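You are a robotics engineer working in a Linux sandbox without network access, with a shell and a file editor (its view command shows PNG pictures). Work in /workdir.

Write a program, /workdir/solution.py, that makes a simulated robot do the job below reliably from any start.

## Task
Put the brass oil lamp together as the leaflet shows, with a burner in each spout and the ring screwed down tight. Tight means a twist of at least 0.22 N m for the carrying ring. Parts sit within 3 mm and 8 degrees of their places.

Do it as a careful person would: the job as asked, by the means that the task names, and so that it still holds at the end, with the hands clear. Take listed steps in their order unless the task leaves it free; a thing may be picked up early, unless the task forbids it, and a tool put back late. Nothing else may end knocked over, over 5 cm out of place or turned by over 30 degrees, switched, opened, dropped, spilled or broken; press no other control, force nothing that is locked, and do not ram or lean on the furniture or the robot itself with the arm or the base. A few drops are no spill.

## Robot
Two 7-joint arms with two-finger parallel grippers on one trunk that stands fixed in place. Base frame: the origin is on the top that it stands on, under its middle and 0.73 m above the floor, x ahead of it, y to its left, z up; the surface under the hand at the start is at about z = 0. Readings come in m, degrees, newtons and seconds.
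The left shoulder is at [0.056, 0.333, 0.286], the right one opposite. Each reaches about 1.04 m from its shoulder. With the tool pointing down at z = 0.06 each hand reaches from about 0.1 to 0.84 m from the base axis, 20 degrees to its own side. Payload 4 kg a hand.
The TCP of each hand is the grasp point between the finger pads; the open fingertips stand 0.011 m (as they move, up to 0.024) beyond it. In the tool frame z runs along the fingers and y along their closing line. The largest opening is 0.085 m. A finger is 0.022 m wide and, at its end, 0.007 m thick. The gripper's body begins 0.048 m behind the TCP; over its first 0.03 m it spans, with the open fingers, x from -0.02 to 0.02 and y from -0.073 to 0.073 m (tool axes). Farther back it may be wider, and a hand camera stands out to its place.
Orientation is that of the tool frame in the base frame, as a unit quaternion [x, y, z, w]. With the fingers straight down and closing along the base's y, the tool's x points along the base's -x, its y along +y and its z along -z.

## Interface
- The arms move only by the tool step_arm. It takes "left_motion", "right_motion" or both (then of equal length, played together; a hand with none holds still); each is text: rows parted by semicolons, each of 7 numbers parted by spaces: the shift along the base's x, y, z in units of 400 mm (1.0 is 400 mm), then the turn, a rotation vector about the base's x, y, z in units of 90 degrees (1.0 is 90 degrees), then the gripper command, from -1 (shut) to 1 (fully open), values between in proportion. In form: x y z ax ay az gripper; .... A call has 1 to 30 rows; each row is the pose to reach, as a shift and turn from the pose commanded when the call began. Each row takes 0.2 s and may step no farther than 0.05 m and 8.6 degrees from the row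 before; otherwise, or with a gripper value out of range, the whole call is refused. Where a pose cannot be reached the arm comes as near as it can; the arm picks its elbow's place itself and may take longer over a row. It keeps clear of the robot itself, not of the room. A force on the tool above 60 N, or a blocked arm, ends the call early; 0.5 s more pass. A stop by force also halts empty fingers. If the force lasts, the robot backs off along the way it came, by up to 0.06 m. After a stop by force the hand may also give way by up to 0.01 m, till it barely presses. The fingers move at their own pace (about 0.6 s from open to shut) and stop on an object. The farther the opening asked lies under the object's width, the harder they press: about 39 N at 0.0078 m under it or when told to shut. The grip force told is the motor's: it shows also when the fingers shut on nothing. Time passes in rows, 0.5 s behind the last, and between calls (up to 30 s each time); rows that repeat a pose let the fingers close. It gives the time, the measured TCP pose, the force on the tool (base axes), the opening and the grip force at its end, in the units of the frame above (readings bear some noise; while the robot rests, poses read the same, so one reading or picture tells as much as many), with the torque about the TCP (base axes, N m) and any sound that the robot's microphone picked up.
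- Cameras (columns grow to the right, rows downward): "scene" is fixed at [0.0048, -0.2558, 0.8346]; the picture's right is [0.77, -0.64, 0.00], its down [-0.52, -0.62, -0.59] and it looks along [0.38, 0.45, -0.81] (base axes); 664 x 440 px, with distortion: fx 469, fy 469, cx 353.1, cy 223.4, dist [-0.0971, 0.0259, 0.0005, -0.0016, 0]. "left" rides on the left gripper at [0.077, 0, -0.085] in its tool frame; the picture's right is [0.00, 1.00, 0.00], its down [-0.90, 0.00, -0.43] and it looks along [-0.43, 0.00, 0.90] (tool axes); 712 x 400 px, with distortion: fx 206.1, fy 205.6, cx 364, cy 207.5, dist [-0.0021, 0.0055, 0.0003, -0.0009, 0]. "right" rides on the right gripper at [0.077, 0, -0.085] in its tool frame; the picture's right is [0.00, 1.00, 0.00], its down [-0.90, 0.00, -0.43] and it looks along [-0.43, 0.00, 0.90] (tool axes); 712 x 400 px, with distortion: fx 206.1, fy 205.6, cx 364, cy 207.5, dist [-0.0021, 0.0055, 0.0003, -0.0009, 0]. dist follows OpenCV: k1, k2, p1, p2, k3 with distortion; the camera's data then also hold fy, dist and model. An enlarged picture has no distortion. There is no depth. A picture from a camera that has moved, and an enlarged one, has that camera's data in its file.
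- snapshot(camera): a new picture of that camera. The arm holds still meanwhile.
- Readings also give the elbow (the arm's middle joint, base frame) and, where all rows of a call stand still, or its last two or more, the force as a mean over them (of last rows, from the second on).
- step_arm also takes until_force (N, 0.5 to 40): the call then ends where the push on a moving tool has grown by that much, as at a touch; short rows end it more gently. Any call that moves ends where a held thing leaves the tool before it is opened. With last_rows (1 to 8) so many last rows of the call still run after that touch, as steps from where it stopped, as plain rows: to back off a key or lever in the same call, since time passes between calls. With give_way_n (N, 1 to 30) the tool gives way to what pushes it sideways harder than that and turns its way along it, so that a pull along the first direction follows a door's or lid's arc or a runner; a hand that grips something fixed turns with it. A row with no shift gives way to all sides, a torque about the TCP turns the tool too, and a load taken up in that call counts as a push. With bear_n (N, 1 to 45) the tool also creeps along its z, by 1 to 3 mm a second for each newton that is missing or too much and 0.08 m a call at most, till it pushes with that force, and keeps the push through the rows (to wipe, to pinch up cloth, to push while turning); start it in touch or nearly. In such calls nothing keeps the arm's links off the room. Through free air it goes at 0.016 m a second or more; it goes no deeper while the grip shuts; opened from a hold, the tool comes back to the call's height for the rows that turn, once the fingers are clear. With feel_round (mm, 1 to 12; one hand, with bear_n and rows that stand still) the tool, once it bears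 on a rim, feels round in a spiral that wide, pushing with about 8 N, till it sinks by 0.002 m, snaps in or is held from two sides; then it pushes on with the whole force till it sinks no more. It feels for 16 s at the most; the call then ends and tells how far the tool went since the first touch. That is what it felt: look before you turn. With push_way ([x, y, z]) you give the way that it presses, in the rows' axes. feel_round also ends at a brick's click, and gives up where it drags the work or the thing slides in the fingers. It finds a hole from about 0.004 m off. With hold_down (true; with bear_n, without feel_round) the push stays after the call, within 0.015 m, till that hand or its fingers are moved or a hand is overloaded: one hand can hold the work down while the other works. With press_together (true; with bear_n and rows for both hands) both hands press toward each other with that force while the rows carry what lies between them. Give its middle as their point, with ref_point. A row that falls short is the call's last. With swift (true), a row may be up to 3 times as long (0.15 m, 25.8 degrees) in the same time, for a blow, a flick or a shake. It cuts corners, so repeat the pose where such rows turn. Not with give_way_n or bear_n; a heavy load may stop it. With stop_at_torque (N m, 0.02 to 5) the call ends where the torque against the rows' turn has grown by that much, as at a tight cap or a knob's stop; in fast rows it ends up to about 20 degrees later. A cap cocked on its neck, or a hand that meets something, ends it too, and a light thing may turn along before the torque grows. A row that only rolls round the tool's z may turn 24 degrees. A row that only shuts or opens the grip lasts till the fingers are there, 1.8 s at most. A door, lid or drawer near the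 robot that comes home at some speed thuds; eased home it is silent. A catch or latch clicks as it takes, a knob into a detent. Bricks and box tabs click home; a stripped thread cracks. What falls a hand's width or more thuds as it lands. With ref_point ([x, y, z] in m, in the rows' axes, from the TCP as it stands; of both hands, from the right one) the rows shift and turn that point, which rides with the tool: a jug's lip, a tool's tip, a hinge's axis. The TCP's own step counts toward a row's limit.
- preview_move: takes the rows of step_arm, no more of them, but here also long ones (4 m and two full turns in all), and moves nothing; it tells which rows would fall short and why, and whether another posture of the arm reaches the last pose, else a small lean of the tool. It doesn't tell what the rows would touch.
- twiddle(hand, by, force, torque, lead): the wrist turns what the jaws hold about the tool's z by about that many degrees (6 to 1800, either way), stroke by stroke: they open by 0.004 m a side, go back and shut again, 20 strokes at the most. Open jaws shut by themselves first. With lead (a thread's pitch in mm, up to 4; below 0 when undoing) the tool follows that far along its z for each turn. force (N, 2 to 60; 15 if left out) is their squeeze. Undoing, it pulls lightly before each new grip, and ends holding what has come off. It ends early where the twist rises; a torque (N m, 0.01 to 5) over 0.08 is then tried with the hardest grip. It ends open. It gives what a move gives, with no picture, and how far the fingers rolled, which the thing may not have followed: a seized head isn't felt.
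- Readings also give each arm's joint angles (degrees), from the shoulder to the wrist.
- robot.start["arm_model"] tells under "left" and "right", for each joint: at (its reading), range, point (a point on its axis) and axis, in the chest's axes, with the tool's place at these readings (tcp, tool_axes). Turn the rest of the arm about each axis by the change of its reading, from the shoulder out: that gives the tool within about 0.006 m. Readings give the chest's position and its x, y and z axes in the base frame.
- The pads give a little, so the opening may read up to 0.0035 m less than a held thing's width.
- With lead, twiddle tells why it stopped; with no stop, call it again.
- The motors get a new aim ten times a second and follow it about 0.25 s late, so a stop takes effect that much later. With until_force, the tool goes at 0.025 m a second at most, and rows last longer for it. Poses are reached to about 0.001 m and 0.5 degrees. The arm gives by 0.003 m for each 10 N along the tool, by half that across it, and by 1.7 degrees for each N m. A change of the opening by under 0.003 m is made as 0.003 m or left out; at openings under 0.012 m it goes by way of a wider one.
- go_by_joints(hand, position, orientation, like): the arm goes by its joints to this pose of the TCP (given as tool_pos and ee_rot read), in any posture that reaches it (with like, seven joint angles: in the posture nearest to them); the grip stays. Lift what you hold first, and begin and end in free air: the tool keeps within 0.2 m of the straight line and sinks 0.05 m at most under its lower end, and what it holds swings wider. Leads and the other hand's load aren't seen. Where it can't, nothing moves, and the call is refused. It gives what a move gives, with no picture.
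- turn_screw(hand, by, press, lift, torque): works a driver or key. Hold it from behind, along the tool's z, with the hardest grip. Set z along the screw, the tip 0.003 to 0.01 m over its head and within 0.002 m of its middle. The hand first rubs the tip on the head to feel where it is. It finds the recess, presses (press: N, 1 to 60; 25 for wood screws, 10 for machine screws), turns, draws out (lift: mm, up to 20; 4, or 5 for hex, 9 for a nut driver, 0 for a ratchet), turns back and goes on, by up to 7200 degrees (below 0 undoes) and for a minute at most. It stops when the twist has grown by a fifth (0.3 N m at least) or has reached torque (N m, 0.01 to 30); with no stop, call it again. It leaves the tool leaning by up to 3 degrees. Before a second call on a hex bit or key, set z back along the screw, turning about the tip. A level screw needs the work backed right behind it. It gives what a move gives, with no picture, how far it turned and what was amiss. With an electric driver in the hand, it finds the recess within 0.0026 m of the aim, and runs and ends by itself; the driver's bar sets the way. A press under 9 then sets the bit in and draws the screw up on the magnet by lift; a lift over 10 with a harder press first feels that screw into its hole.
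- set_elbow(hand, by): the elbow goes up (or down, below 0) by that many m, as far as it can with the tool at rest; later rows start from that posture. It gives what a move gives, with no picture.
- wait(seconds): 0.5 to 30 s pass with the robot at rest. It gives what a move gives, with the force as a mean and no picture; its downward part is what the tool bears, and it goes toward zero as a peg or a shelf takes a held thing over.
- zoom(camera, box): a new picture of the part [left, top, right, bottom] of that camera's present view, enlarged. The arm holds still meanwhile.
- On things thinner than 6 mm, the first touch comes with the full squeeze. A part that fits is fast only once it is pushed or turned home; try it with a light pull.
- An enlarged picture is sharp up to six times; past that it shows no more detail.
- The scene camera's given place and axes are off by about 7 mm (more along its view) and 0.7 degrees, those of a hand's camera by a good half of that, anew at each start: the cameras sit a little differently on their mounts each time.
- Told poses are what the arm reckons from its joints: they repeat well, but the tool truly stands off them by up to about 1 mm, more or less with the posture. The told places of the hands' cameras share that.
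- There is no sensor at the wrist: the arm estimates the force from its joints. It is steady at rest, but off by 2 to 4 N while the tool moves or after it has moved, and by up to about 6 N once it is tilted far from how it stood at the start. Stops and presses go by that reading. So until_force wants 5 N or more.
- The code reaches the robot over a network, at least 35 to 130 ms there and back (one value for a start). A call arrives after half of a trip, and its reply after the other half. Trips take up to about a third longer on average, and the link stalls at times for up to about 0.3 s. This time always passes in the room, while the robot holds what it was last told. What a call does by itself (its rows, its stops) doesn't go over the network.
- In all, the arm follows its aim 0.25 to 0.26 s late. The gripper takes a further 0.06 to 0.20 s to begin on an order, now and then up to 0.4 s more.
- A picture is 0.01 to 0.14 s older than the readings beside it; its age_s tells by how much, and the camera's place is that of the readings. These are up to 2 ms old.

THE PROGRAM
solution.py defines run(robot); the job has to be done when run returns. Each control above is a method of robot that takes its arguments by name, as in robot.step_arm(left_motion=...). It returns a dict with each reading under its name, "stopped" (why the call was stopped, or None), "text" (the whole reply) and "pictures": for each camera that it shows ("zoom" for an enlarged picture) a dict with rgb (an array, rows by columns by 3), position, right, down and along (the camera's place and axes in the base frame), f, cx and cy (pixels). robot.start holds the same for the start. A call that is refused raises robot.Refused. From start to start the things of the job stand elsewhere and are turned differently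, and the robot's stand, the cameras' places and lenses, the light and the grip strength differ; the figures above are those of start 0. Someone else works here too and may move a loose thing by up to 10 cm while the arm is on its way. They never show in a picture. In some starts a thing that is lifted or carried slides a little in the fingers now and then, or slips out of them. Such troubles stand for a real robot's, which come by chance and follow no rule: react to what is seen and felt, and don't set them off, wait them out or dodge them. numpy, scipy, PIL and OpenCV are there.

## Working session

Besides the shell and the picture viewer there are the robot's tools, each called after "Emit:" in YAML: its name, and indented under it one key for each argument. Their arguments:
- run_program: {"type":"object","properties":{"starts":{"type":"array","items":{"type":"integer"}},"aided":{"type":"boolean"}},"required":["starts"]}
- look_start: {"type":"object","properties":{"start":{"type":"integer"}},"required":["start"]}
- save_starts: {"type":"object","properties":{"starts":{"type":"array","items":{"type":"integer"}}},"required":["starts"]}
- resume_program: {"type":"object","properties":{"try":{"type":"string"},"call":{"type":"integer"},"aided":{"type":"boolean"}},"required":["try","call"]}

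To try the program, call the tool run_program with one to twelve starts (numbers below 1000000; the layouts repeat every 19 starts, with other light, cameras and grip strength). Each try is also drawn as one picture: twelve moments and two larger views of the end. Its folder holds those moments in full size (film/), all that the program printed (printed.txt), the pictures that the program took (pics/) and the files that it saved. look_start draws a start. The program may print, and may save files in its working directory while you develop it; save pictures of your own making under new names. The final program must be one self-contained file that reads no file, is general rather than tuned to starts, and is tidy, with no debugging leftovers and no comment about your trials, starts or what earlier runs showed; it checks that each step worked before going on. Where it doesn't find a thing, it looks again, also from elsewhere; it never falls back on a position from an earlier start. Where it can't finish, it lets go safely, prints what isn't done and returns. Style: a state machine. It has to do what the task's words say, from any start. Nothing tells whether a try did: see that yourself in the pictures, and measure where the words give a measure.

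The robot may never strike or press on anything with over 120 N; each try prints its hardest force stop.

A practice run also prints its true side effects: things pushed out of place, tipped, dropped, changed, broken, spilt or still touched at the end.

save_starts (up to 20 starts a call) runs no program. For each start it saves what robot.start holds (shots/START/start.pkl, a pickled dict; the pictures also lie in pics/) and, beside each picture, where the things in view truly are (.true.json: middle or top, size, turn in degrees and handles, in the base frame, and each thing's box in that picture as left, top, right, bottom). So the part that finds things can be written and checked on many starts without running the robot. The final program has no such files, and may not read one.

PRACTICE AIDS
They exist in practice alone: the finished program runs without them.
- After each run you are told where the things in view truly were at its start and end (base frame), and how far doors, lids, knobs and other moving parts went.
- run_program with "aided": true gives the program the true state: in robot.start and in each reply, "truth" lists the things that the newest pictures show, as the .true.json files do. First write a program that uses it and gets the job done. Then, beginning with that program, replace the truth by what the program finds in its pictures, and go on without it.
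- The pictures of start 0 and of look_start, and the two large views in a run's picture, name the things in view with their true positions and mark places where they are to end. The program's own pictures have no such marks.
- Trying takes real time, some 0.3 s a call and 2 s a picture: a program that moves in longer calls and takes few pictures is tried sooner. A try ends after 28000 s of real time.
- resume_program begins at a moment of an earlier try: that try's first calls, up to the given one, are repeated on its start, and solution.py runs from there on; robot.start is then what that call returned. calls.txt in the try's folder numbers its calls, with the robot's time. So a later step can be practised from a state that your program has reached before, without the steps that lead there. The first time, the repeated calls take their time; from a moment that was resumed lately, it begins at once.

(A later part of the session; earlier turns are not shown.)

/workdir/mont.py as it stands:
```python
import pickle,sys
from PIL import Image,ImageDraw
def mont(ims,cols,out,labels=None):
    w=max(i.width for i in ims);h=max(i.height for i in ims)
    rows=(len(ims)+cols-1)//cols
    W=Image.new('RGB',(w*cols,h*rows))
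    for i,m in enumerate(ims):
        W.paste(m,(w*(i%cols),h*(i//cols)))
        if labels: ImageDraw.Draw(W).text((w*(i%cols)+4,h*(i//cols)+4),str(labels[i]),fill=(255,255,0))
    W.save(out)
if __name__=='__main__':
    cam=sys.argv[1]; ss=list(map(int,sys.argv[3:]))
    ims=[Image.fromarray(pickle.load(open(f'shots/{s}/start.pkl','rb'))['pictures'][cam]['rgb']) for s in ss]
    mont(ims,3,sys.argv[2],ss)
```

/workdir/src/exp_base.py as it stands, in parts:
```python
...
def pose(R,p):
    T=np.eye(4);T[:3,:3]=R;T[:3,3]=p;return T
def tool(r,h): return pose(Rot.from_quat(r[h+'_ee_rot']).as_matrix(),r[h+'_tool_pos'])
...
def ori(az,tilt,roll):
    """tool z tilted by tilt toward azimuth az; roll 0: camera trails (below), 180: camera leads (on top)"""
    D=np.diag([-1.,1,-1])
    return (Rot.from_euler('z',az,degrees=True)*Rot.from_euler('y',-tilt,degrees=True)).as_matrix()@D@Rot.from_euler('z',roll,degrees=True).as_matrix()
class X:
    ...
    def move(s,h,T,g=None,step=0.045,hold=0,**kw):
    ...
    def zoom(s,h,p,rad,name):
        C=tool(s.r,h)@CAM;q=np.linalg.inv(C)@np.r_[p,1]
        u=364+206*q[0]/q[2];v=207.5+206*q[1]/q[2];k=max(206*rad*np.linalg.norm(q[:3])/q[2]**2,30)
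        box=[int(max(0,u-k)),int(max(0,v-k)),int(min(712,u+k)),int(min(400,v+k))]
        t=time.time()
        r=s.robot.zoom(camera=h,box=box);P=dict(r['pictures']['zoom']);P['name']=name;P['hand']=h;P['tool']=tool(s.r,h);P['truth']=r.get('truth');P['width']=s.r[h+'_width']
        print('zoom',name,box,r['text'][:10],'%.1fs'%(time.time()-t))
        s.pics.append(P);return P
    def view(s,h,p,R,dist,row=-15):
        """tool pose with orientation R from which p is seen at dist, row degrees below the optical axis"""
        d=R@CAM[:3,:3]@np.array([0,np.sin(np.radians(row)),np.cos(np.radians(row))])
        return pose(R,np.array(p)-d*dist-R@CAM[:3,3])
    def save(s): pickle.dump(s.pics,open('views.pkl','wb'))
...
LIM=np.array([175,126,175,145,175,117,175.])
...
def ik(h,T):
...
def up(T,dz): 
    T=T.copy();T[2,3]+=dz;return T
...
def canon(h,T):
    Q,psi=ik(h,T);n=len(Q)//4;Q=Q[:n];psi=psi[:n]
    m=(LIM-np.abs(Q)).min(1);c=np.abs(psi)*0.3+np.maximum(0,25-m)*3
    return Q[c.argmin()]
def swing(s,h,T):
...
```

View /tmp/a.png

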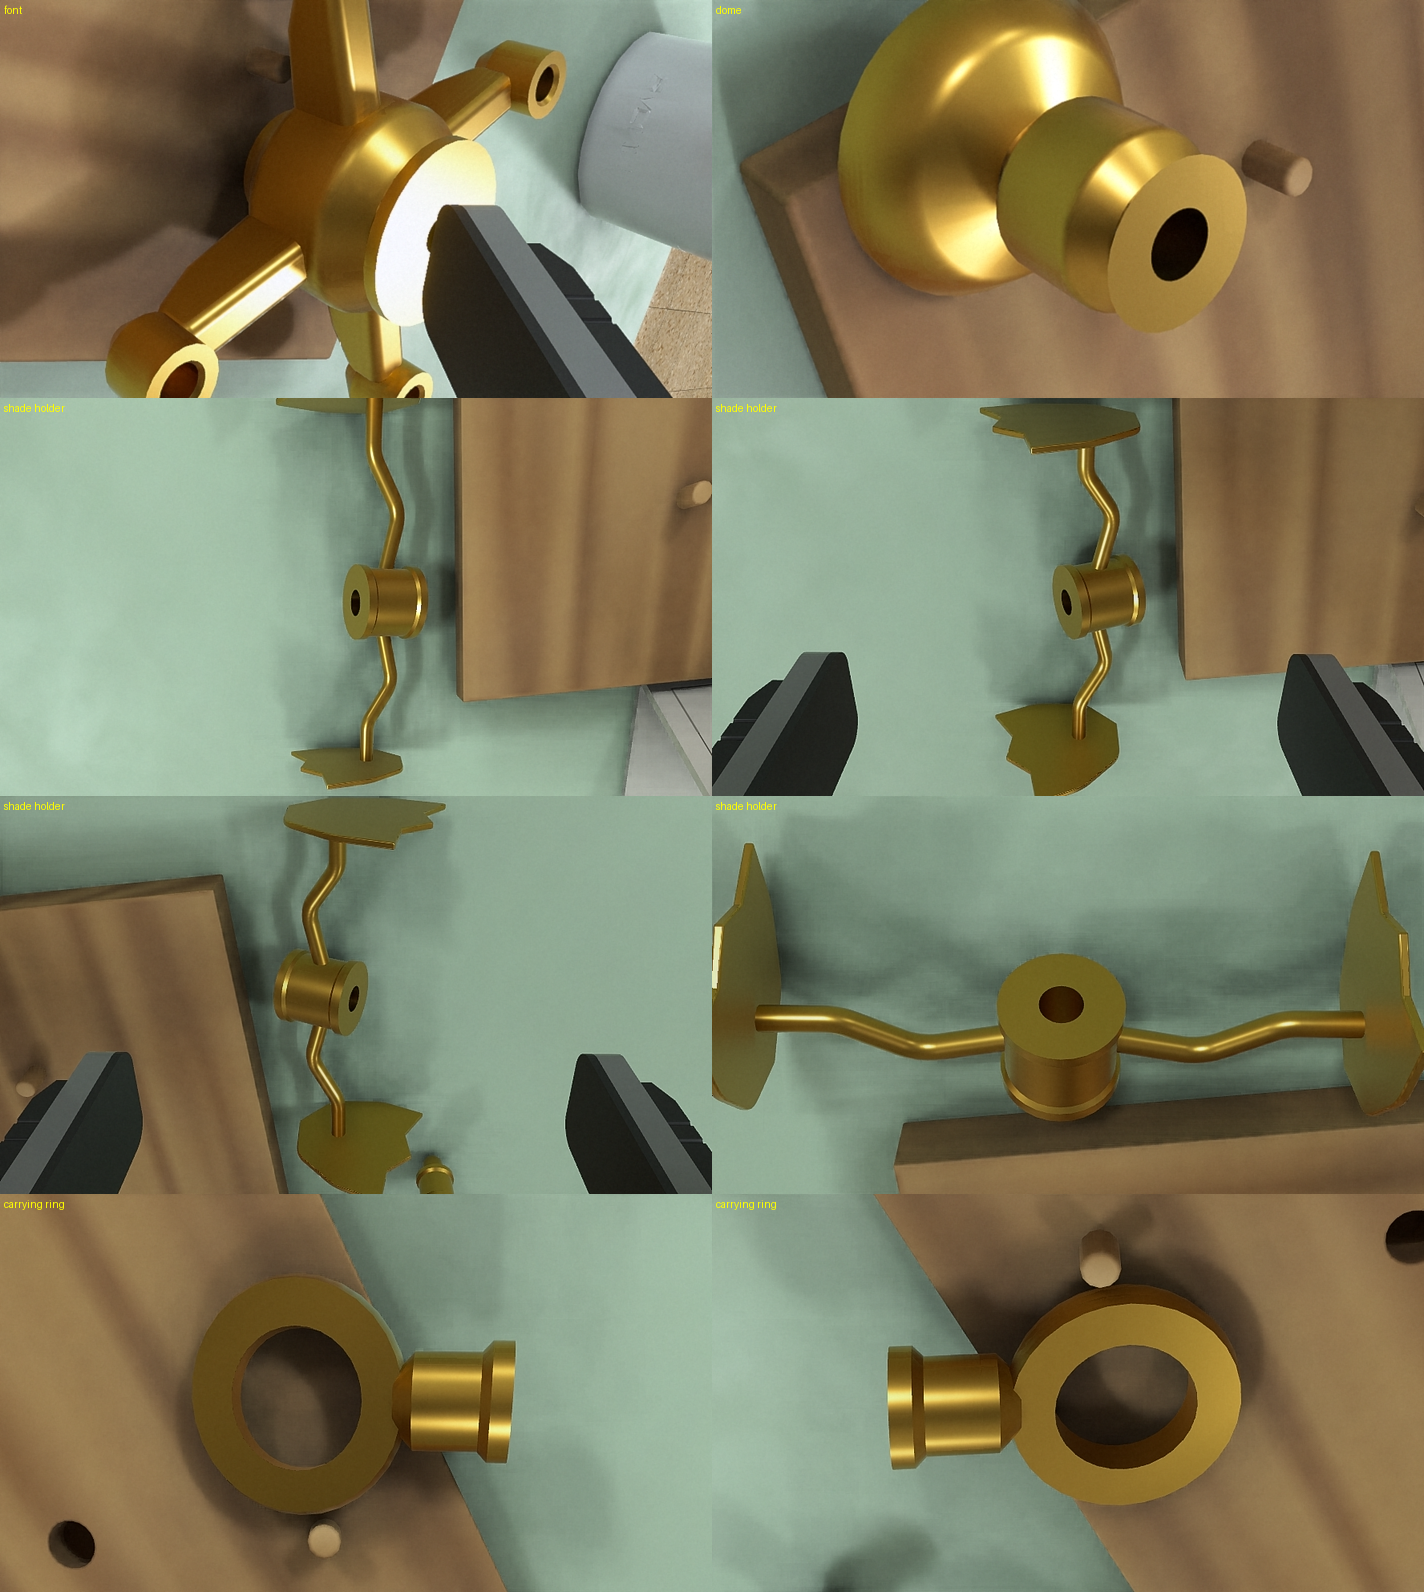

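```bash
cd /workdir
cat > src/e4.py <<'E'
def run(robot):
    x=X(robot)
    tr={}
    for t in robot.start['truth']: tr.setdefault(t['name'],[]).append(t)
    C=lambda n:np.array(tr[n][0]['centre'])
    def level(h,p,az,dist,rads,name,tilt=64.4,row=0,z=0.2):
        T=x.view(h,p,ori(az,tilt,0),dist,row);x.swing(h,pose(x.cmd[h][:3,:3],[*x.cmd[h][:2,3],z]));x.swing(h,pose(T[:3,:3],[*T[:2,3],z]));x.move(h,T)
        for r in rads:x.zoom(h,p,r,name)
    def cal(h):
        for az,tilt in ((0,0),(90,0),(180,0),(-90,0),(-90,25) if h=='left' else (70,25)):
            p=foot*[1,1,0]+[0,0,0.09]
            T=x.view(h,p,ori(az,tilt,0),0.38,0)
            if len(ik(h,T)[0])==0 or (LIM-np.abs(canon(h,T))).min()<5: continue
            x.swing(h,T)
            x.zoom(h,p,0.11,'cal');x.zoom(h,foot*[1,1,0],0.07,'cal');x.zoom(h,foot*[1,1,0]+[0,0,0.19],0.04,'cal')
    try:
        foot=C('lamp foot')
        x.swing('right',pose(ori(0,0,180),[0.4,-0.4,0.4]))
        cal('left');x.swing('left',pose(ori(-90,0,0),[0.4,0.45,0.3]))
        level('left',C('lamp font')+[0,0,0.004],-140,0.22,[0.045],'font',z=0.14)
        level('left',C('lamp font')+[0,0,0.004],-95,0.22,[0.045],'font',z=0.14)
        level('left',C('font dome')+[0,0,0.004],-90,0.2,[0.025],'dome',z=0.14)
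        x.move('left',up(x.cmd['left'],0.1));x.swing('left',pose(ori(0,0,180),[0.4,0.45,0.4]))
        cal('right');x.swing('right',pose(ori(90,0,0),[0.4,-0.1,0.3]))
        for z in(0.2,0.12):
            level('right',foot*[1,1,0]+[0,0,z],100,0.24,[0.035],'foot',z=0.22)
            if z==0.12: x.zoom('right',foot*[1,1,0]+[0,0,0.07],0.04,'foot');x.zoom('right',foot*[1,1,0]+[0,0,0.025],0.04,'foot')
        level('right',C('shade holder')+[0,0,0.005],93,0.25,[0.03],'shade',z=0.18)
        # gripper seen from the side
        x.move('right',up(x.cmd['right'],0.1));T=x.view('right',[0.3,0.0,0.25],ori(100,64.4,0),0.3,-10);x.swing('right',T)
        for roll,g in((90,1),(90,0),(90,-1),(180,-1),(180,1)):
            S=pose(ori(10,0,roll),[0.27,0.05,0.17]);x.swing('left',up(S,0.2));x.move('left',S,g,hold=3);
            x.zoom('right',S[:3,3]+[0,0,0.06],0.085,'grip');x.pics[-1]['other']=tool(x.r,'left');x.pics[-1]['ow']=x.r['left_width']
            x.zoom('right',S[:3,3],0.035,'grip');x.pics[-1]['other']=tool(x.r,'left');x.pics[-1]['ow']=x.r['left_width']
    finally: x.save()
E
cat src/exp_base.py src/e4.py > solution.py
```

```text
(no output)
```

Emit:
run_program:
  starts: [0]
  aided: true

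```text
start 0: the program ran to its end; ended at 97 s after 88 calls; force stops 0; side effects: none; picture: runs/012_start0/film.png
truly, at the start (base frame, m): lamp foot middle [0.395, 0.141, 0.111], turned -68.0 degrees; lamp font middle [0.315, 0.383, 0.039], turned -50.0 degrees; wick burner middle [0.387, 0.028, 0.017], turned -94.0 degrees; wick burner middle [0.167, -0.033, 0.017], turned 49.0 degrees; wick burner middle [0.34, -0.008, 0.023], turned -90.0 degrees; wick burner middle [0.34, -0.06, 0.023], turned -90.0 degrees; font dome middle [0.503, 0.41, 0.036], turned 105.0 degrees; shade holder middle [0.395, -0.09, 0.04], turned 93.0 degrees; carrying ring middle [0.301, -0.157, 0.013], turned 84.0 degrees; burner board middle [0.385, -0.06, 0.013], turned -90.0 degrees; pegged board middle [0.385, 0.36, 0.013], turned -90.0 degrees; lamp leaflet middle [0.606, 0.15, 0.133], turned -90.0 degrees
truly, at the end (base frame, m): lamp foot middle [0.321, 0.177, 0.111], turned -68.0 degrees; lamp font middle [0.315, 0.383, 0.039], turned -50.0 degrees; wick burner middle [0.387, 0.028, 0.017], turned -94.0 degrees; wick burner middle [0.167, -0.033, 0.017], turned 49.0 degrees; wick burner middle [0.34, -0.008, 0.023], turned -90.0 degrees; wick burner middle [0.34, -0.06, 0.023], turned -90.0 degrees; font dome middle [0.503, 0.41, 0.036], turned 105.0 degrees; shade holder middle [0.395, -0.09, 0.04], turned 93.0 degrees; carrying ring middle [0.301, -0.157, 0.013], turned 84.0 degrees; burner board middle [0.385, -0.06, 0.013], turned -90.0 degrees; lamp leaflet middle [0.606, 0.15, 0.133], turned -90.0 degrees; pegged board middle [0.385, 0.36, 0.013], turned -90.0 degrees
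e [ 10.  42.  -0. 113. -79.  67. -27.] [18.8, 42.1, 13.4, 113.7, -81.5, 75.3, -25.7]
swing right 6 [-0.2  0.2  0.1] None [-26.  41.  -0. 116. -54.  77. -20.] [-9.5, 42.8, 24.7, 116.7, -59.6, 90.3, -11.7]
move right 3 err mm [ 0.1  0.1 -0.1] deg [ 0.06  0.08 -0.08] None q [-11.3, 57.8, 21.8, 115.3, -65.0, 84.8, -0.1] F [-0.6, 0.9, 1.7] w 0.0851 0.9s []
zoom shade [334, 177, 394, 237] 6.61 times 0.5s
move right 3 err mm [-0.4  0.1  0.4] deg [-0.24  0.14 -0.04] None q [-8.9, 43.1, 25.5, 116.8, -59.8, 90.5, -11.4] F [1.2, -1.8, -0.5] w 0.0851 0.7s []
swing right 4 [ 0.2 -0.3 -0.1] None [-21.  17.  -0. 118. -50.  92. -38.] [-1.5, 17.5, 25.6, 118.4, -51.9, 98.6, -32.0]
swing left 14 [ 0.  -0.6 -0.1] None [  99.    8.   54.   89.   -7.   86. -145.] [-67.7, -27.7, -83.4, 87.9, -27.4, 95.1, -117.8]
move left 5 err mm [ 0.6  0.4 -0.2] deg [0.06 0.25 0.14] None q [-77.1, -38.2, -98.9, 114.3, -42.1, 66.0, -104.0] F [0.7, -1.8, 0.2] w 0.0851 1.2s []
zoom grip [324, 114, 427, 216] 3.88 times 0.5s
zoom grip [345, 99, 405, 159] 6.60 times 0.4s
swing left 5 [0.3 0.1 0.9] None [  99.    8.   54.   89.   -7.   86. -145.] [-67.0, -26.9, -83.6, 88.2, -26.8, 94.3, -118.3]
move left 5 err mm [0.1 0.2 0.1] deg [0.07 0.09 0.14] None q [-76.8, -38.0, -99.1, 114.3, -41.8, 65.7, -104.3] F [1.5, 0.3, -0.2] w 0.0429 1.0s []
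zoom grip [324, 114, 427, 216] 3.88 times 0.7s
zoom grip [345, 99, 405, 159] 6.60 times 0.4s
swing left 5 [0.5 0.1 0.5] None [  99.    8.   54.   89.   -7.   86. -145.] [-67.5, -26.7, -84.3, 87.9, -26.6, 94.5, -118.5]
move left 5 err mm [0.1 0.2 0.6] deg [0.   0.   0.14] None q [-76.5, -38.2, -98.5, 114.5, -42.1, 65.9, -104.1] F [0.1, -1.1, -0.3] w 0.0 1.3s []
zoom grip [324, 114, 427, 216] 3.88 times 0.5s
zoom grip [345, 99, 405, 159] 6.60 times 0.4s
swing left 13 [0.6 0.4 0.7] None [ 53.   5.   0.  89.  -0.  85. -63.] [-75.4, -12.3, -111.9, 88.0, -11.3, 87.6, -46.3]
move left 5 err mm [ 0.2  0.6 -0.2] deg [ 0.01 -0.11  0.1 ] None q [-86.5, -25.4, -120.8, 114.8, -26.8, 54.6, -30.8] F [-0.2, -2.4, 0.5] w 0.0 1.7s []
zoom grip [324, 114, 427, 216] 3.88 times 0.5s
zoom grip [345, 99, 405, 159] 6.60 times 0.4s
swing left 5 [0.1 0.5 0.8] None [ 53.   5.   0.  89.  -0.  85. -63.] [-74.5, -11.8, -111.6, 88.4, -11.0, 87.0, -47.0]
move left 5 err mm [-0.3  0.3  0.3] deg [-0.1  -0.12 -0.02] None q [-86.1, -25.4, -120.5, 114.9, -26.9, 54.6, -30.7] F [-0.7, -0.9, 2.0] w 0.0851 1.2s []
zoom grip [324, 114, 427, 216] 3.88 times 0.7s
zoom grip [345, 99, 405, 159] 6.60 times 0.4s
```

```bash
cd /workdir; python3 - <<'E'
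import pickle
A=pickle.load(open('runs/012_start0/views.pkl','rb'));print([(i,v['name'],v['hand'][0]) for i,v in enumerate(A)])
E
```

```text
[(0, 'cal', 'l'), (1, 'cal', 'l'), (2, 'cal', 'l'), (3, 'cal', 'l'), (4, 'cal', 'l'), (5, 'cal', 'l'), (6, 'cal', 'l'), (7, 'cal', 'l'), (8, 'cal', 'l'), (9, 'cal', 'l'), (10, 'cal', 'l'), (11, 'cal', 'l'), (12, 'cal', 'l'), (13, 'cal', 'l'), (14, 'cal', 'l'), (15, 'font', 'l'), (16, 'font', 'l'), (17, 'dome', 'l'), (18, 'cal', 'r'), (19, 'cal', 'r'), (20, 'cal', 'r'), (21, 'cal', 'r'), (22, 'cal', 'r'), (23, 'cal', 'r'), (24, 'cal', 'r'), (25, 'cal', 'r'), (26, 'cal', 'r'), (27, 'foot', 'r'), (28, 'foot', 'r'), (29, 'foot', 'r'), (30, 'foot', 'r'), (31, 'shade', 'r'), (32, 'grip', 'r'), (33, 'grip', 'r'), (34, 'grip', 'r'), (35, 'grip', 'r'), (36, 'grip', 'r'), (37, 'grip', 'r'), (38, 'grip', 'r'), (39, 'grip', 'r'), (40, 'grip', 'r'), (41, 'grip', 'r')]
```

```bash
cd /workdir; python3 - <<'E'
import pickle
from PIL import Image
from mont import mont
A=pickle.load(open('runs/012_start0/views.pkl','rb'))
print([(i,[t['centre'][:2] for t in v['truth'] if t['name']=='lamp foot']) for i,v in enumerate(A) if i%3==0])
idx=[15,17,27,28,29,30,31,32,40]
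mont([Image.fromarray(A[i]['rgb']).rotate(180) for i in idx],3,'/tmp/a.png',idx)
E
```

```text
[(0, [[0.395, 0.141]]), (3, [[0.395, 0.141]]), (6, [[0.395, 0.141]]), (9, [[0.395, 0.141]]), (12, [[0.395, 0.141]]), (15, [[0.395, 0.141]]), (18, [[0.395, 0.141]]), (21, [[0.395, 0.141]]), (24, [[0.395, 0.141]]), (27, [[0.321, 0.177]]), (30, [[0.321, 0.177]]), (33, [[0.321, 0.177]]), (36, [[0.321, 0.177]]), (39, [[0.321, 0.177]])]
```

View /tmp/a.png

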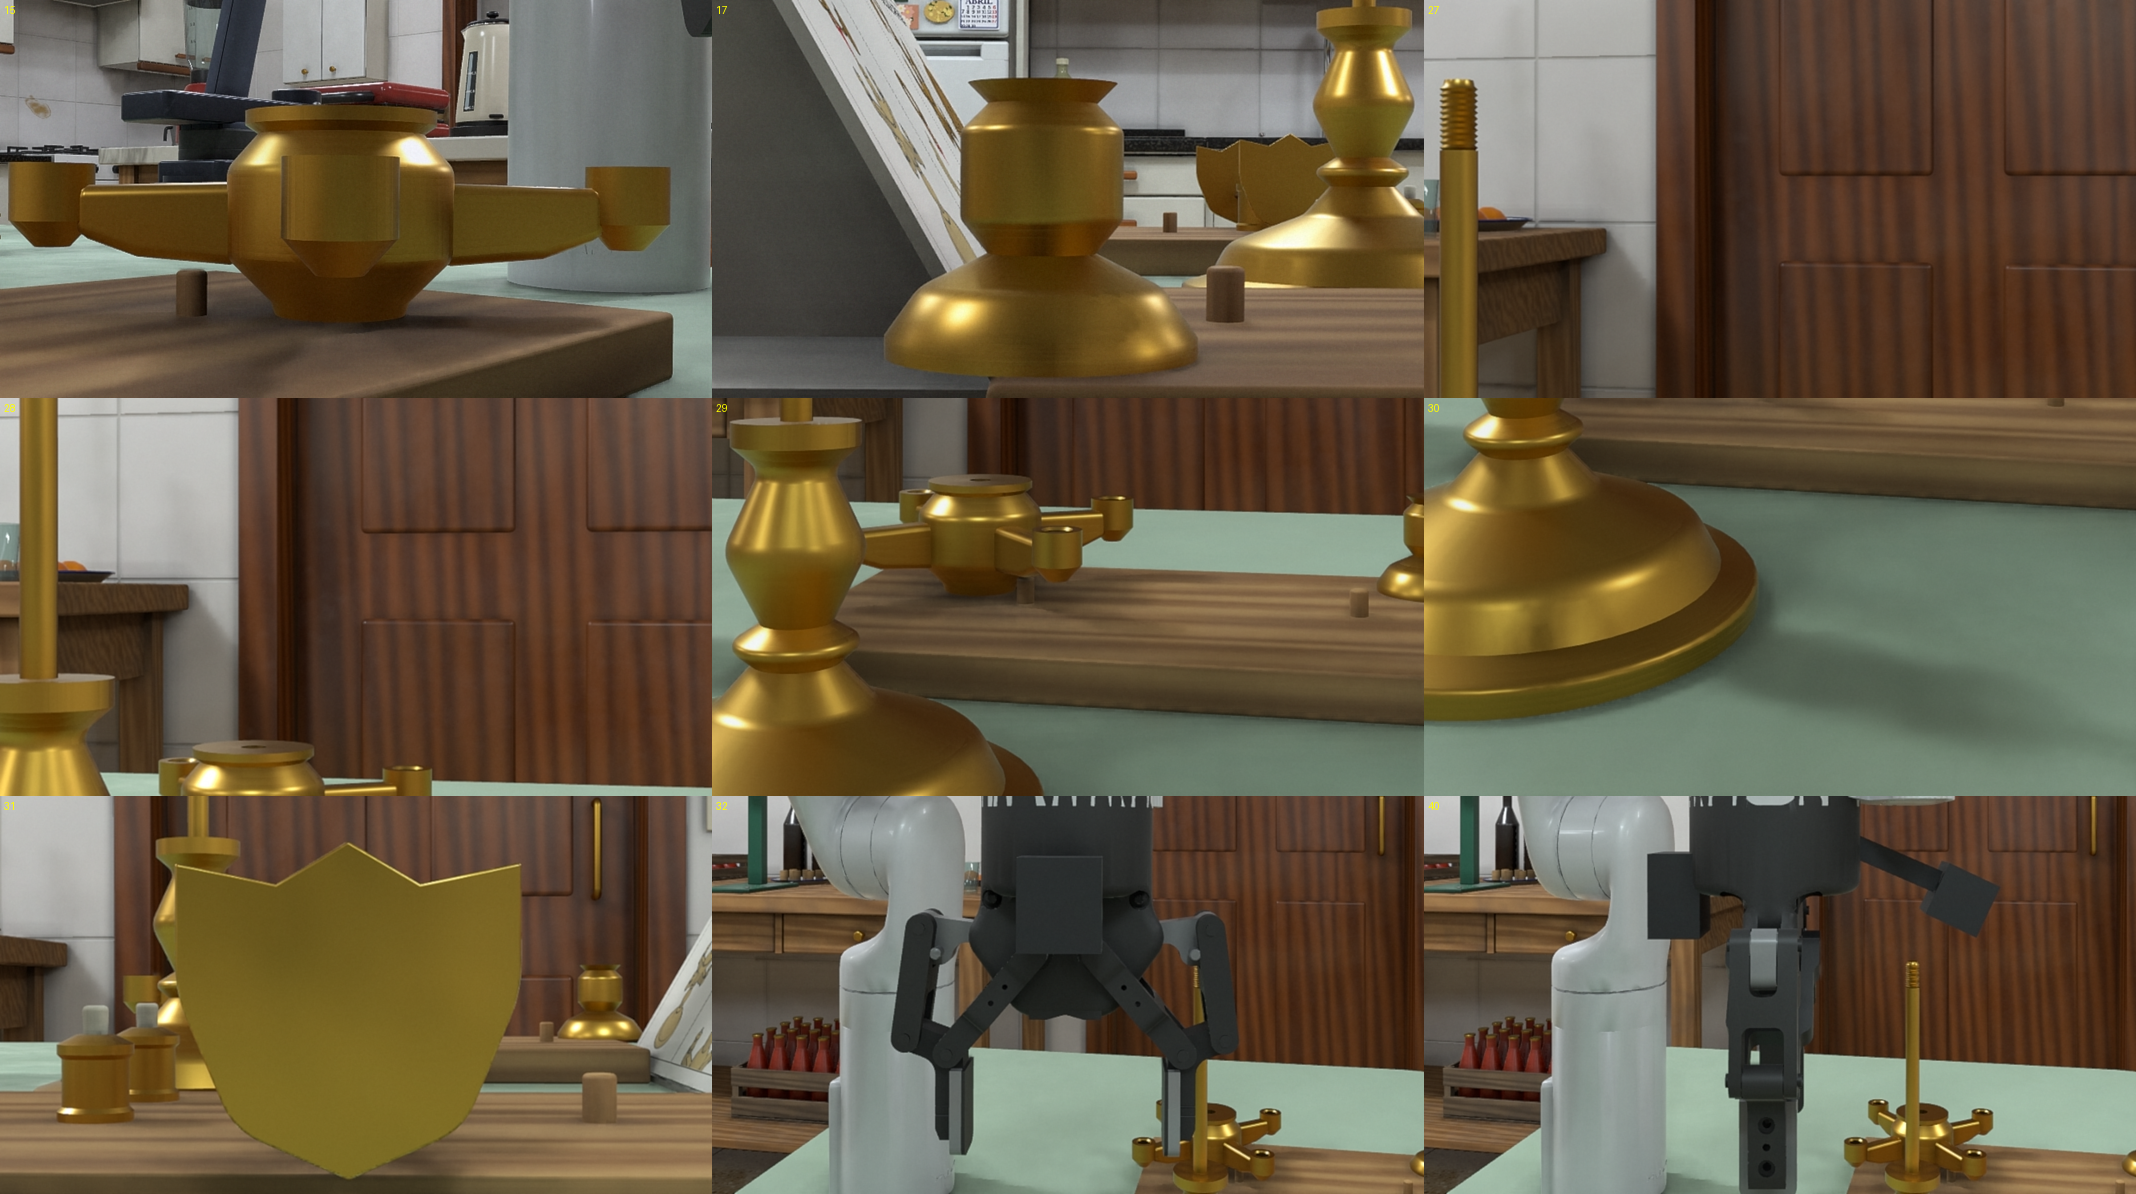

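```bash
cd /workdir
cat > src/m1_geometry.py <<'E'
"""Assembles the brass oil lamp: font, four burners, dome, shade holder, carrying ring.

Every part has a small solid model.  The models are matched to enlarged pictures of the hand
cameras to find the parts, and they serve to plan grips and paths that touch nothing else.
The job itself is the state machine at the end of this file.
"""
from dataclasses import dataclass

import cv2
import numpy as np
from scipy import ndimage
from scipy.spatial.transform import Rotation

MM = 0.001
UP = np.array([0.0, 0.0, 1.0])
HANDS = ("left", "right")


# ---------------------------------------------------------------- poses

def pose(place=(0, 0, 0), axes=None):
    out = np.eye(4)
    out[:3, 3] = place
    if axes is not None:
        out[:3, :3] = axes
    return out


def turn(axis, degrees):
    """Pose that turns about 'x', 'y' or 'z'."""
    return pose(axes=Rotation.from_euler(axis, degrees, degrees=True).as_matrix())


def twist(step):
    """Pose of a small step: three shifts, then a rotation vector."""
    return pose(step[:3], Rotation.from_rotvec(step[3:]).as_matrix())


def step_of(frame):
    return np.r_[frame[:3, 3], Rotation.from_matrix(frame[:3, :3]).as_rotvec()]


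def inverse(frame):
    return pose(-frame[:3, :3].T @ frame[:3, 3], frame[:3, :3].T)


def carry(frame, points):
    return np.asarray(points) @ frame[:3, :3].T + frame[:3, 3]


def shifted(frame, by):
    return pose(frame[:3, 3] + by, frame[:3, :3])


def unit(vectors):
    return vectors / np.maximum(np.linalg.norm(vectors, axis=-1, keepdims=True), 1e-12)


def apart(a, b):
    """Distance in m and angle in degrees between two poses."""
    angle = Rotation.from_matrix(a[:3, :3] @ b[:3, :3].T).magnitude()
    return np.linalg.norm(a[:3, 3] - b[:3, 3]), np.degrees(angle)


def tilt_of(frame):
    return np.degrees(np.arccos(np.clip(frame[2, 2], -1, 1)))


def yaw_of(frame):
    return np.degrees(np.arctan2(frame[1, 0], frame[0, 0]))


def least_turn(a, b):
    """Rotation matrix that takes direction a to direction b the shortest way."""
    return Rotation.align_vectors([b], [a])[0].as_matrix()


def adjoint(frame):
    """Takes a small step given in the frame to the same step in its parent frame."""
    axes = frame[:3, :3]
    return np.block([[axes, np.cross(frame[:3, 3], axes.T).T], [np.zeros((3, 3)), axes]])


# ---------------------------------------------------------------- solids

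class Solid:
    """A flat outline (mm, anticlockwise), spun about z or, with half, drawn out along y."""

    def __init__(self, outline, half=None, frame=None, brass=True):
        self.outline = np.array(outline, float) * MM
        self.half = None if half is None else half * MM
        self.frame = np.eye(4) if frame is None else frame
        self.back = inverse(self.frame)
        self.brass = brass
        low, high = self.outline.min(0), self.outline.max(0)
        if half is None:
            self.box = np.array([[-high[0], -high[0], low[1]], [high[0], high[0], high[1]]])
        else:
            self.box = np.array([[low[0], -self.half, low[1]], [high[0], self.half, high[1]]])
        self.cell = max(0.2 * MM, (high - low).max() / 300)
        self.corner = low - 2 * self.cell
        self.table = self._tabulate(np.ceil((high - low) / self.cell).astype(int) + 5)

    def _sides(self):
        sides = zip(self.outline, np.roll(self.outline, -1, 0))
        return [(a, b) for a, b in sides if self.half is not None or a[0] > 0 or b[0] > 0]

    def _tabulate(self, shape):
        grid = self.corner + np.moveaxis(np.indices(shape), 0, -1) * self.cell
        if self.half is None:
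            grid[..., 0] = np.abs(grid[..., 0])
        nearest, inside = np.full(shape, np.inf), np.zeros(shape, bool)
        for a, b in self._sides():
            along = np.clip((grid - a) @ (b - a) / ((b - a) @ (b - a)), 0, 1)
            nearest = np.minimum(nearest, np.linalg.norm(grid - a - along[..., None] * (b - a), axis=-1))
            if a[1] != b[1]:
                crossing = a[0] + (grid[..., 1] - a[1]) * (b[0] - a[0]) / (b[1] - a[1])
                inside ^= ((a[1] > grid[..., 1]) != (b[1] > grid[..., 1])) & (grid[..., 0] < crossing)
        return np.where(inside, -nearest, nearest)

    def own_distance(self, points):
        """Signed distance of points given in the solid's own frame."""
        x, y, z = points[..., 0], points[..., 1], points[..., 2]
        u = ((np.hypot(x, y) if self.half is None else x) - self.corner[0]) / self.cell
        v = (z - self.corner[1]) / self.cell
        i = np.clip(u, 0, self.table.shape[0] - 1)
        j = np.clip(v, 0, self.table.shape[1] - 1)
        flat = self.table[(i + 0.5).astype(int), (j + 0.5).astype(int)]
        flat = np.where(flat > 0, np.hypot(flat, np.hypot(u - i, v - j) * self.cell), flat)
        if self.half is None:
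            return flat
        side = np.abs(y) - self.half
        return np.where((flat > 0) & (side > 0), np.hypot(flat, side), np.maximum(flat, side))

    def distance(self, points):
        return self.own_distance(carry(self.back, points))

    def hides(self, points, eye):
        """Which points lie inside or, seen from the eye, behind this solid."""
        points, eye = carry(self.back, points), carry(self.back, eye)
        rays = eye - points
        rays[rays == 0] = 1e-12
        cuts = (self.box[:, None] - points) / rays
        first, last = np.maximum(cuts.min(0).max(1), 0), np.minimum(cuts.max(0).min(1), 1)
        near = np.flatnonzero(first < last)
        steps = first[near, None] + (last - first)[near, None] * np.linspace(0, 1, 32) ** 1.5
        hidden = np.zeros(len(points), bool)
        walked = points[near, None] + steps[..., None] * rays[near, None]
        hidden[near] = (self.own_distance(walked) < -0.25 * MM).any(1)
        return hidden

    def edges(self, gap):
        """Samples of all possible edges: point, tangent and the normals of the faces on both sides."""
        ends = np.roll(self.outline, -1, 0)
        normals = unit((ends - self.outline)[:, ::-1] * [1, -1])
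        found = []
        for a, b, before, normal in zip(self.outline, ends, np.roll(normals, 1, 0), normals):
            count = max(1, round(np.linalg.norm(b - a) / gap))
            line = a + (np.arange(count)[:, None] + 0.5) / count * (b - a)
            make = self._spun_edges if self.half is None else self._drawn_edges
            found += make(a, line, unit(b - a), before, normal, gap)
        found = np.concatenate([np.stack(np.broadcast_arrays(*f), -2).reshape(-1, 4, 3) for f in found])
        found = found @ self.frame[:3, :3].T
        found[:, 0] += self.frame[:3, 3]
        return found

    @staticmethod
    def _spun_edges(corner, line, way, before, normal, gap):
        if line[:, 0].max() == 0:
            return []
        count = max(24, round(2 * np.pi * max(corner[0], line[-1, 0]) / gap))
        angles, half = np.arange(count) * 2 * np.pi / count, np.pi / count

        def spin(flat, at):
            r, z = np.moveaxis(np.asarray(flat), -1, 0)[..., None]
            return np.stack(np.broadcast_arrays(r * np.cos(at), r * np.sin(at), z), -1)

        found = [(spin(line, angles), spin(way, angles), spin(normal, angles - half), spin(normal, angles + half))]
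        if corner[0] > 0:
            found.append((spin(corner, angles), spin((1, 0), angles + np.pi / 2),
                          spin(before, angles), spin(normal, angles)))
        return found

    def _drawn_edges(self, corner, line, way, before, normal, gap):
        across = np.array([0.0, 1.0, 0.0])
        count = max(1, round(2 * self.half / gap))
        depths = ((np.arange(count)[:, None] + 0.5) / count * 2 - 1) * self.half
        corner, line, way, before, normal = (np.insert(f, 1, 0, axis=-1) for f in (corner, line, way, before, normal))
        return [(corner + depths * across, across, before, normal)] + [
            (line + side * self.half * across, way, normal, side * across) for side in (-1, 1)]


def block(x, y, z, frame=None, brass=False):
    """Box between the given bounds (mm)."""
    middle = pose((0, (y[0] + y[1]) / 2 * MM, 0))
    return Solid([(x[0], z[0]), (x[1], z[0]), (x[1], z[1]), (x[0], z[1])], abs(y[1] - y[0]) / 2,
                 middle if frame is None else frame @ middle, brass)


def bar(start, end, radius, frame=None, brass=True):
    """Round bar between two points (mm)."""
    way = np.subtract(end, start, dtype=float)
    length = np.linalg.norm(way)
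    own = pose(np.multiply(start, MM), least_turn(UP, way))
    return Solid([(0, 0), (radius, 0), (radius, length), (0, length)], None,
                 own if frame is None else frame @ own, brass)


class Model:
    """A rigid thing made of solids.  folds: how often it repeats about its z (0: it is round)."""

    def __init__(self, name, solids, folds=1, gap=0.8 * MM):
        self.name, self.solids, self.folds = name, solids, folds
        edges = [solid.edges(gap) for solid in solids]
        brass = np.concatenate([np.full(len(e), s.brass) for e, s in zip(edges, solids)])
        edges = np.concatenate(edges)
        outer = self.distance(edges[:, 0]) > -0.3 * MM
        self.edges = edges[outer & brass]
        self.surface = edges[outer, 0]
        low, high = self.surface.min(0), self.surface.max(0)
        self.middle = (low + high) / 2
        self.radius = np.linalg.norm(self.surface - self.middle, axis=1).max()

    def distance(self, points):
        return np.min([solid.distance(points) for solid in self.solids], axis=0)

    def hides(self, points, eye):
        return np.any([solid.hides(points, eye) for solid in self.solids], axis=0)


def thinned(points, cell):
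    """Indices of one point for each cell of a grid."""
    return np.unique(np.floor(points / cell).astype(int), axis=0, return_index=True)[1]


@dataclass(eq=False)
class Body:
    """A model at a pose."""
    model: Model
    pose: np.ndarray

    @property
    def middle(self):
        return carry(self.pose, self.model.middle)

    def distance(self, points):
        return self.model.distance(carry(inverse(self.pose), points))

    def hides(self, points, eye):
        back = inverse(self.pose)
        return self.model.hides(carry(back, points), carry(back, eye))
E
cat > rect.py <<'E'
import pickle,numpy as np,cv2
def rectify(v,p,ex,ez,xr,zr,s=6,grid=5):
    xs=np.arange(xr[0]*s,xr[1]*s)/s;zs=np.arange(zr[1]*s,zr[0]*s,-1)/s
    P=np.array(p)+1e-3*(xs[None,:,None]*np.array(ex)+zs[:,None,None]*np.array(ez))-v['position']
    d=P@v['along'];u=v['cx']+v['f']*(P@v['right'])/d;w=v['cy']+v['f']*(P@v['down'])/d
    im=cv2.remap(np.ascontiguousarray(v['rgb']),u.astype('f4'),w.astype('f4'),cv2.INTER_CUBIC);o=im.copy()
    for x in range(xr[0],xr[1]):
        if x%grid==0:
            cv2.line(o,((x-xr[0])*s,0),((x-xr[0])*s,9999),(0,255,255) if x%(2*grid)==0 else(0,90,255),1)
    for z in range(zr[0],zr[1]):
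        if z%grid==0:
            cv2.line(o,(0,(zr[1]-z)*s),(9999,(zr[1]-z)*s),(0,255,255) if z%(2*grid)==0 else(0,90,255),1)
    im=cv2.addWeighted(im,0.65,o,0.35,0)
    for x in range(xr[0],xr[1]):
        if x%(2*grid)==0:cv2.putText(im,str(x),((x-xr[0])*s+2,12),0,0.4,(255,255,255))
    for z in range(zr[0],zr[1]):
        if z%(2*grid)==0:cv2.putText(im,str(z),(2,(zr[1]-z)*s-2),0,0.4,(255,255,255))
    return im
def facing(v,p):
    d=np.array(p)-v['position'];d[2]=0;d/=np.linalg.norm(d);return np.cross(d,[0,0,1.])
E
python3 - <<'E'
from rect import *
from PIL import Image
A=pickle.load(open('runs/012_start0/views.pkl','rb'));p=[0.321,0.177,0]
ims=[rectify(A[30],p,facing(A[30],p),[0,0,1],(-10,70),(-10,60),7),rectify(A[29],p,facing(A[29],p),[0,0,1],(-25,25),(35,105),7),rectify(A[27],p,facing(A[27],p),[0,0,1],(-12,12),(195,230),14)]
top=np.hstack(ims)
ims=[]
for i,ax in((32,1),(36,1),(40,0)):
    T=A[i]['other'];ims.append(rectify(A[i],T[:3,3],T[:3,ax],-T[:3,2],(-75,75) if ax else(-65,100),(-30,140),3,10))
bot=np.hstack(ims);W=np.zeros((top.shape[0]+bot.shape[0],max(top.shape[1],bot.shape[1]),3),'u1');W[:top.shape[0],:top.shape[1]]=top;W[top.shape[0]:,:bot.shape[1]]=bot
Image.fromarray(W).save('/tmp/a.png')
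E
```

```text
(no output)
```

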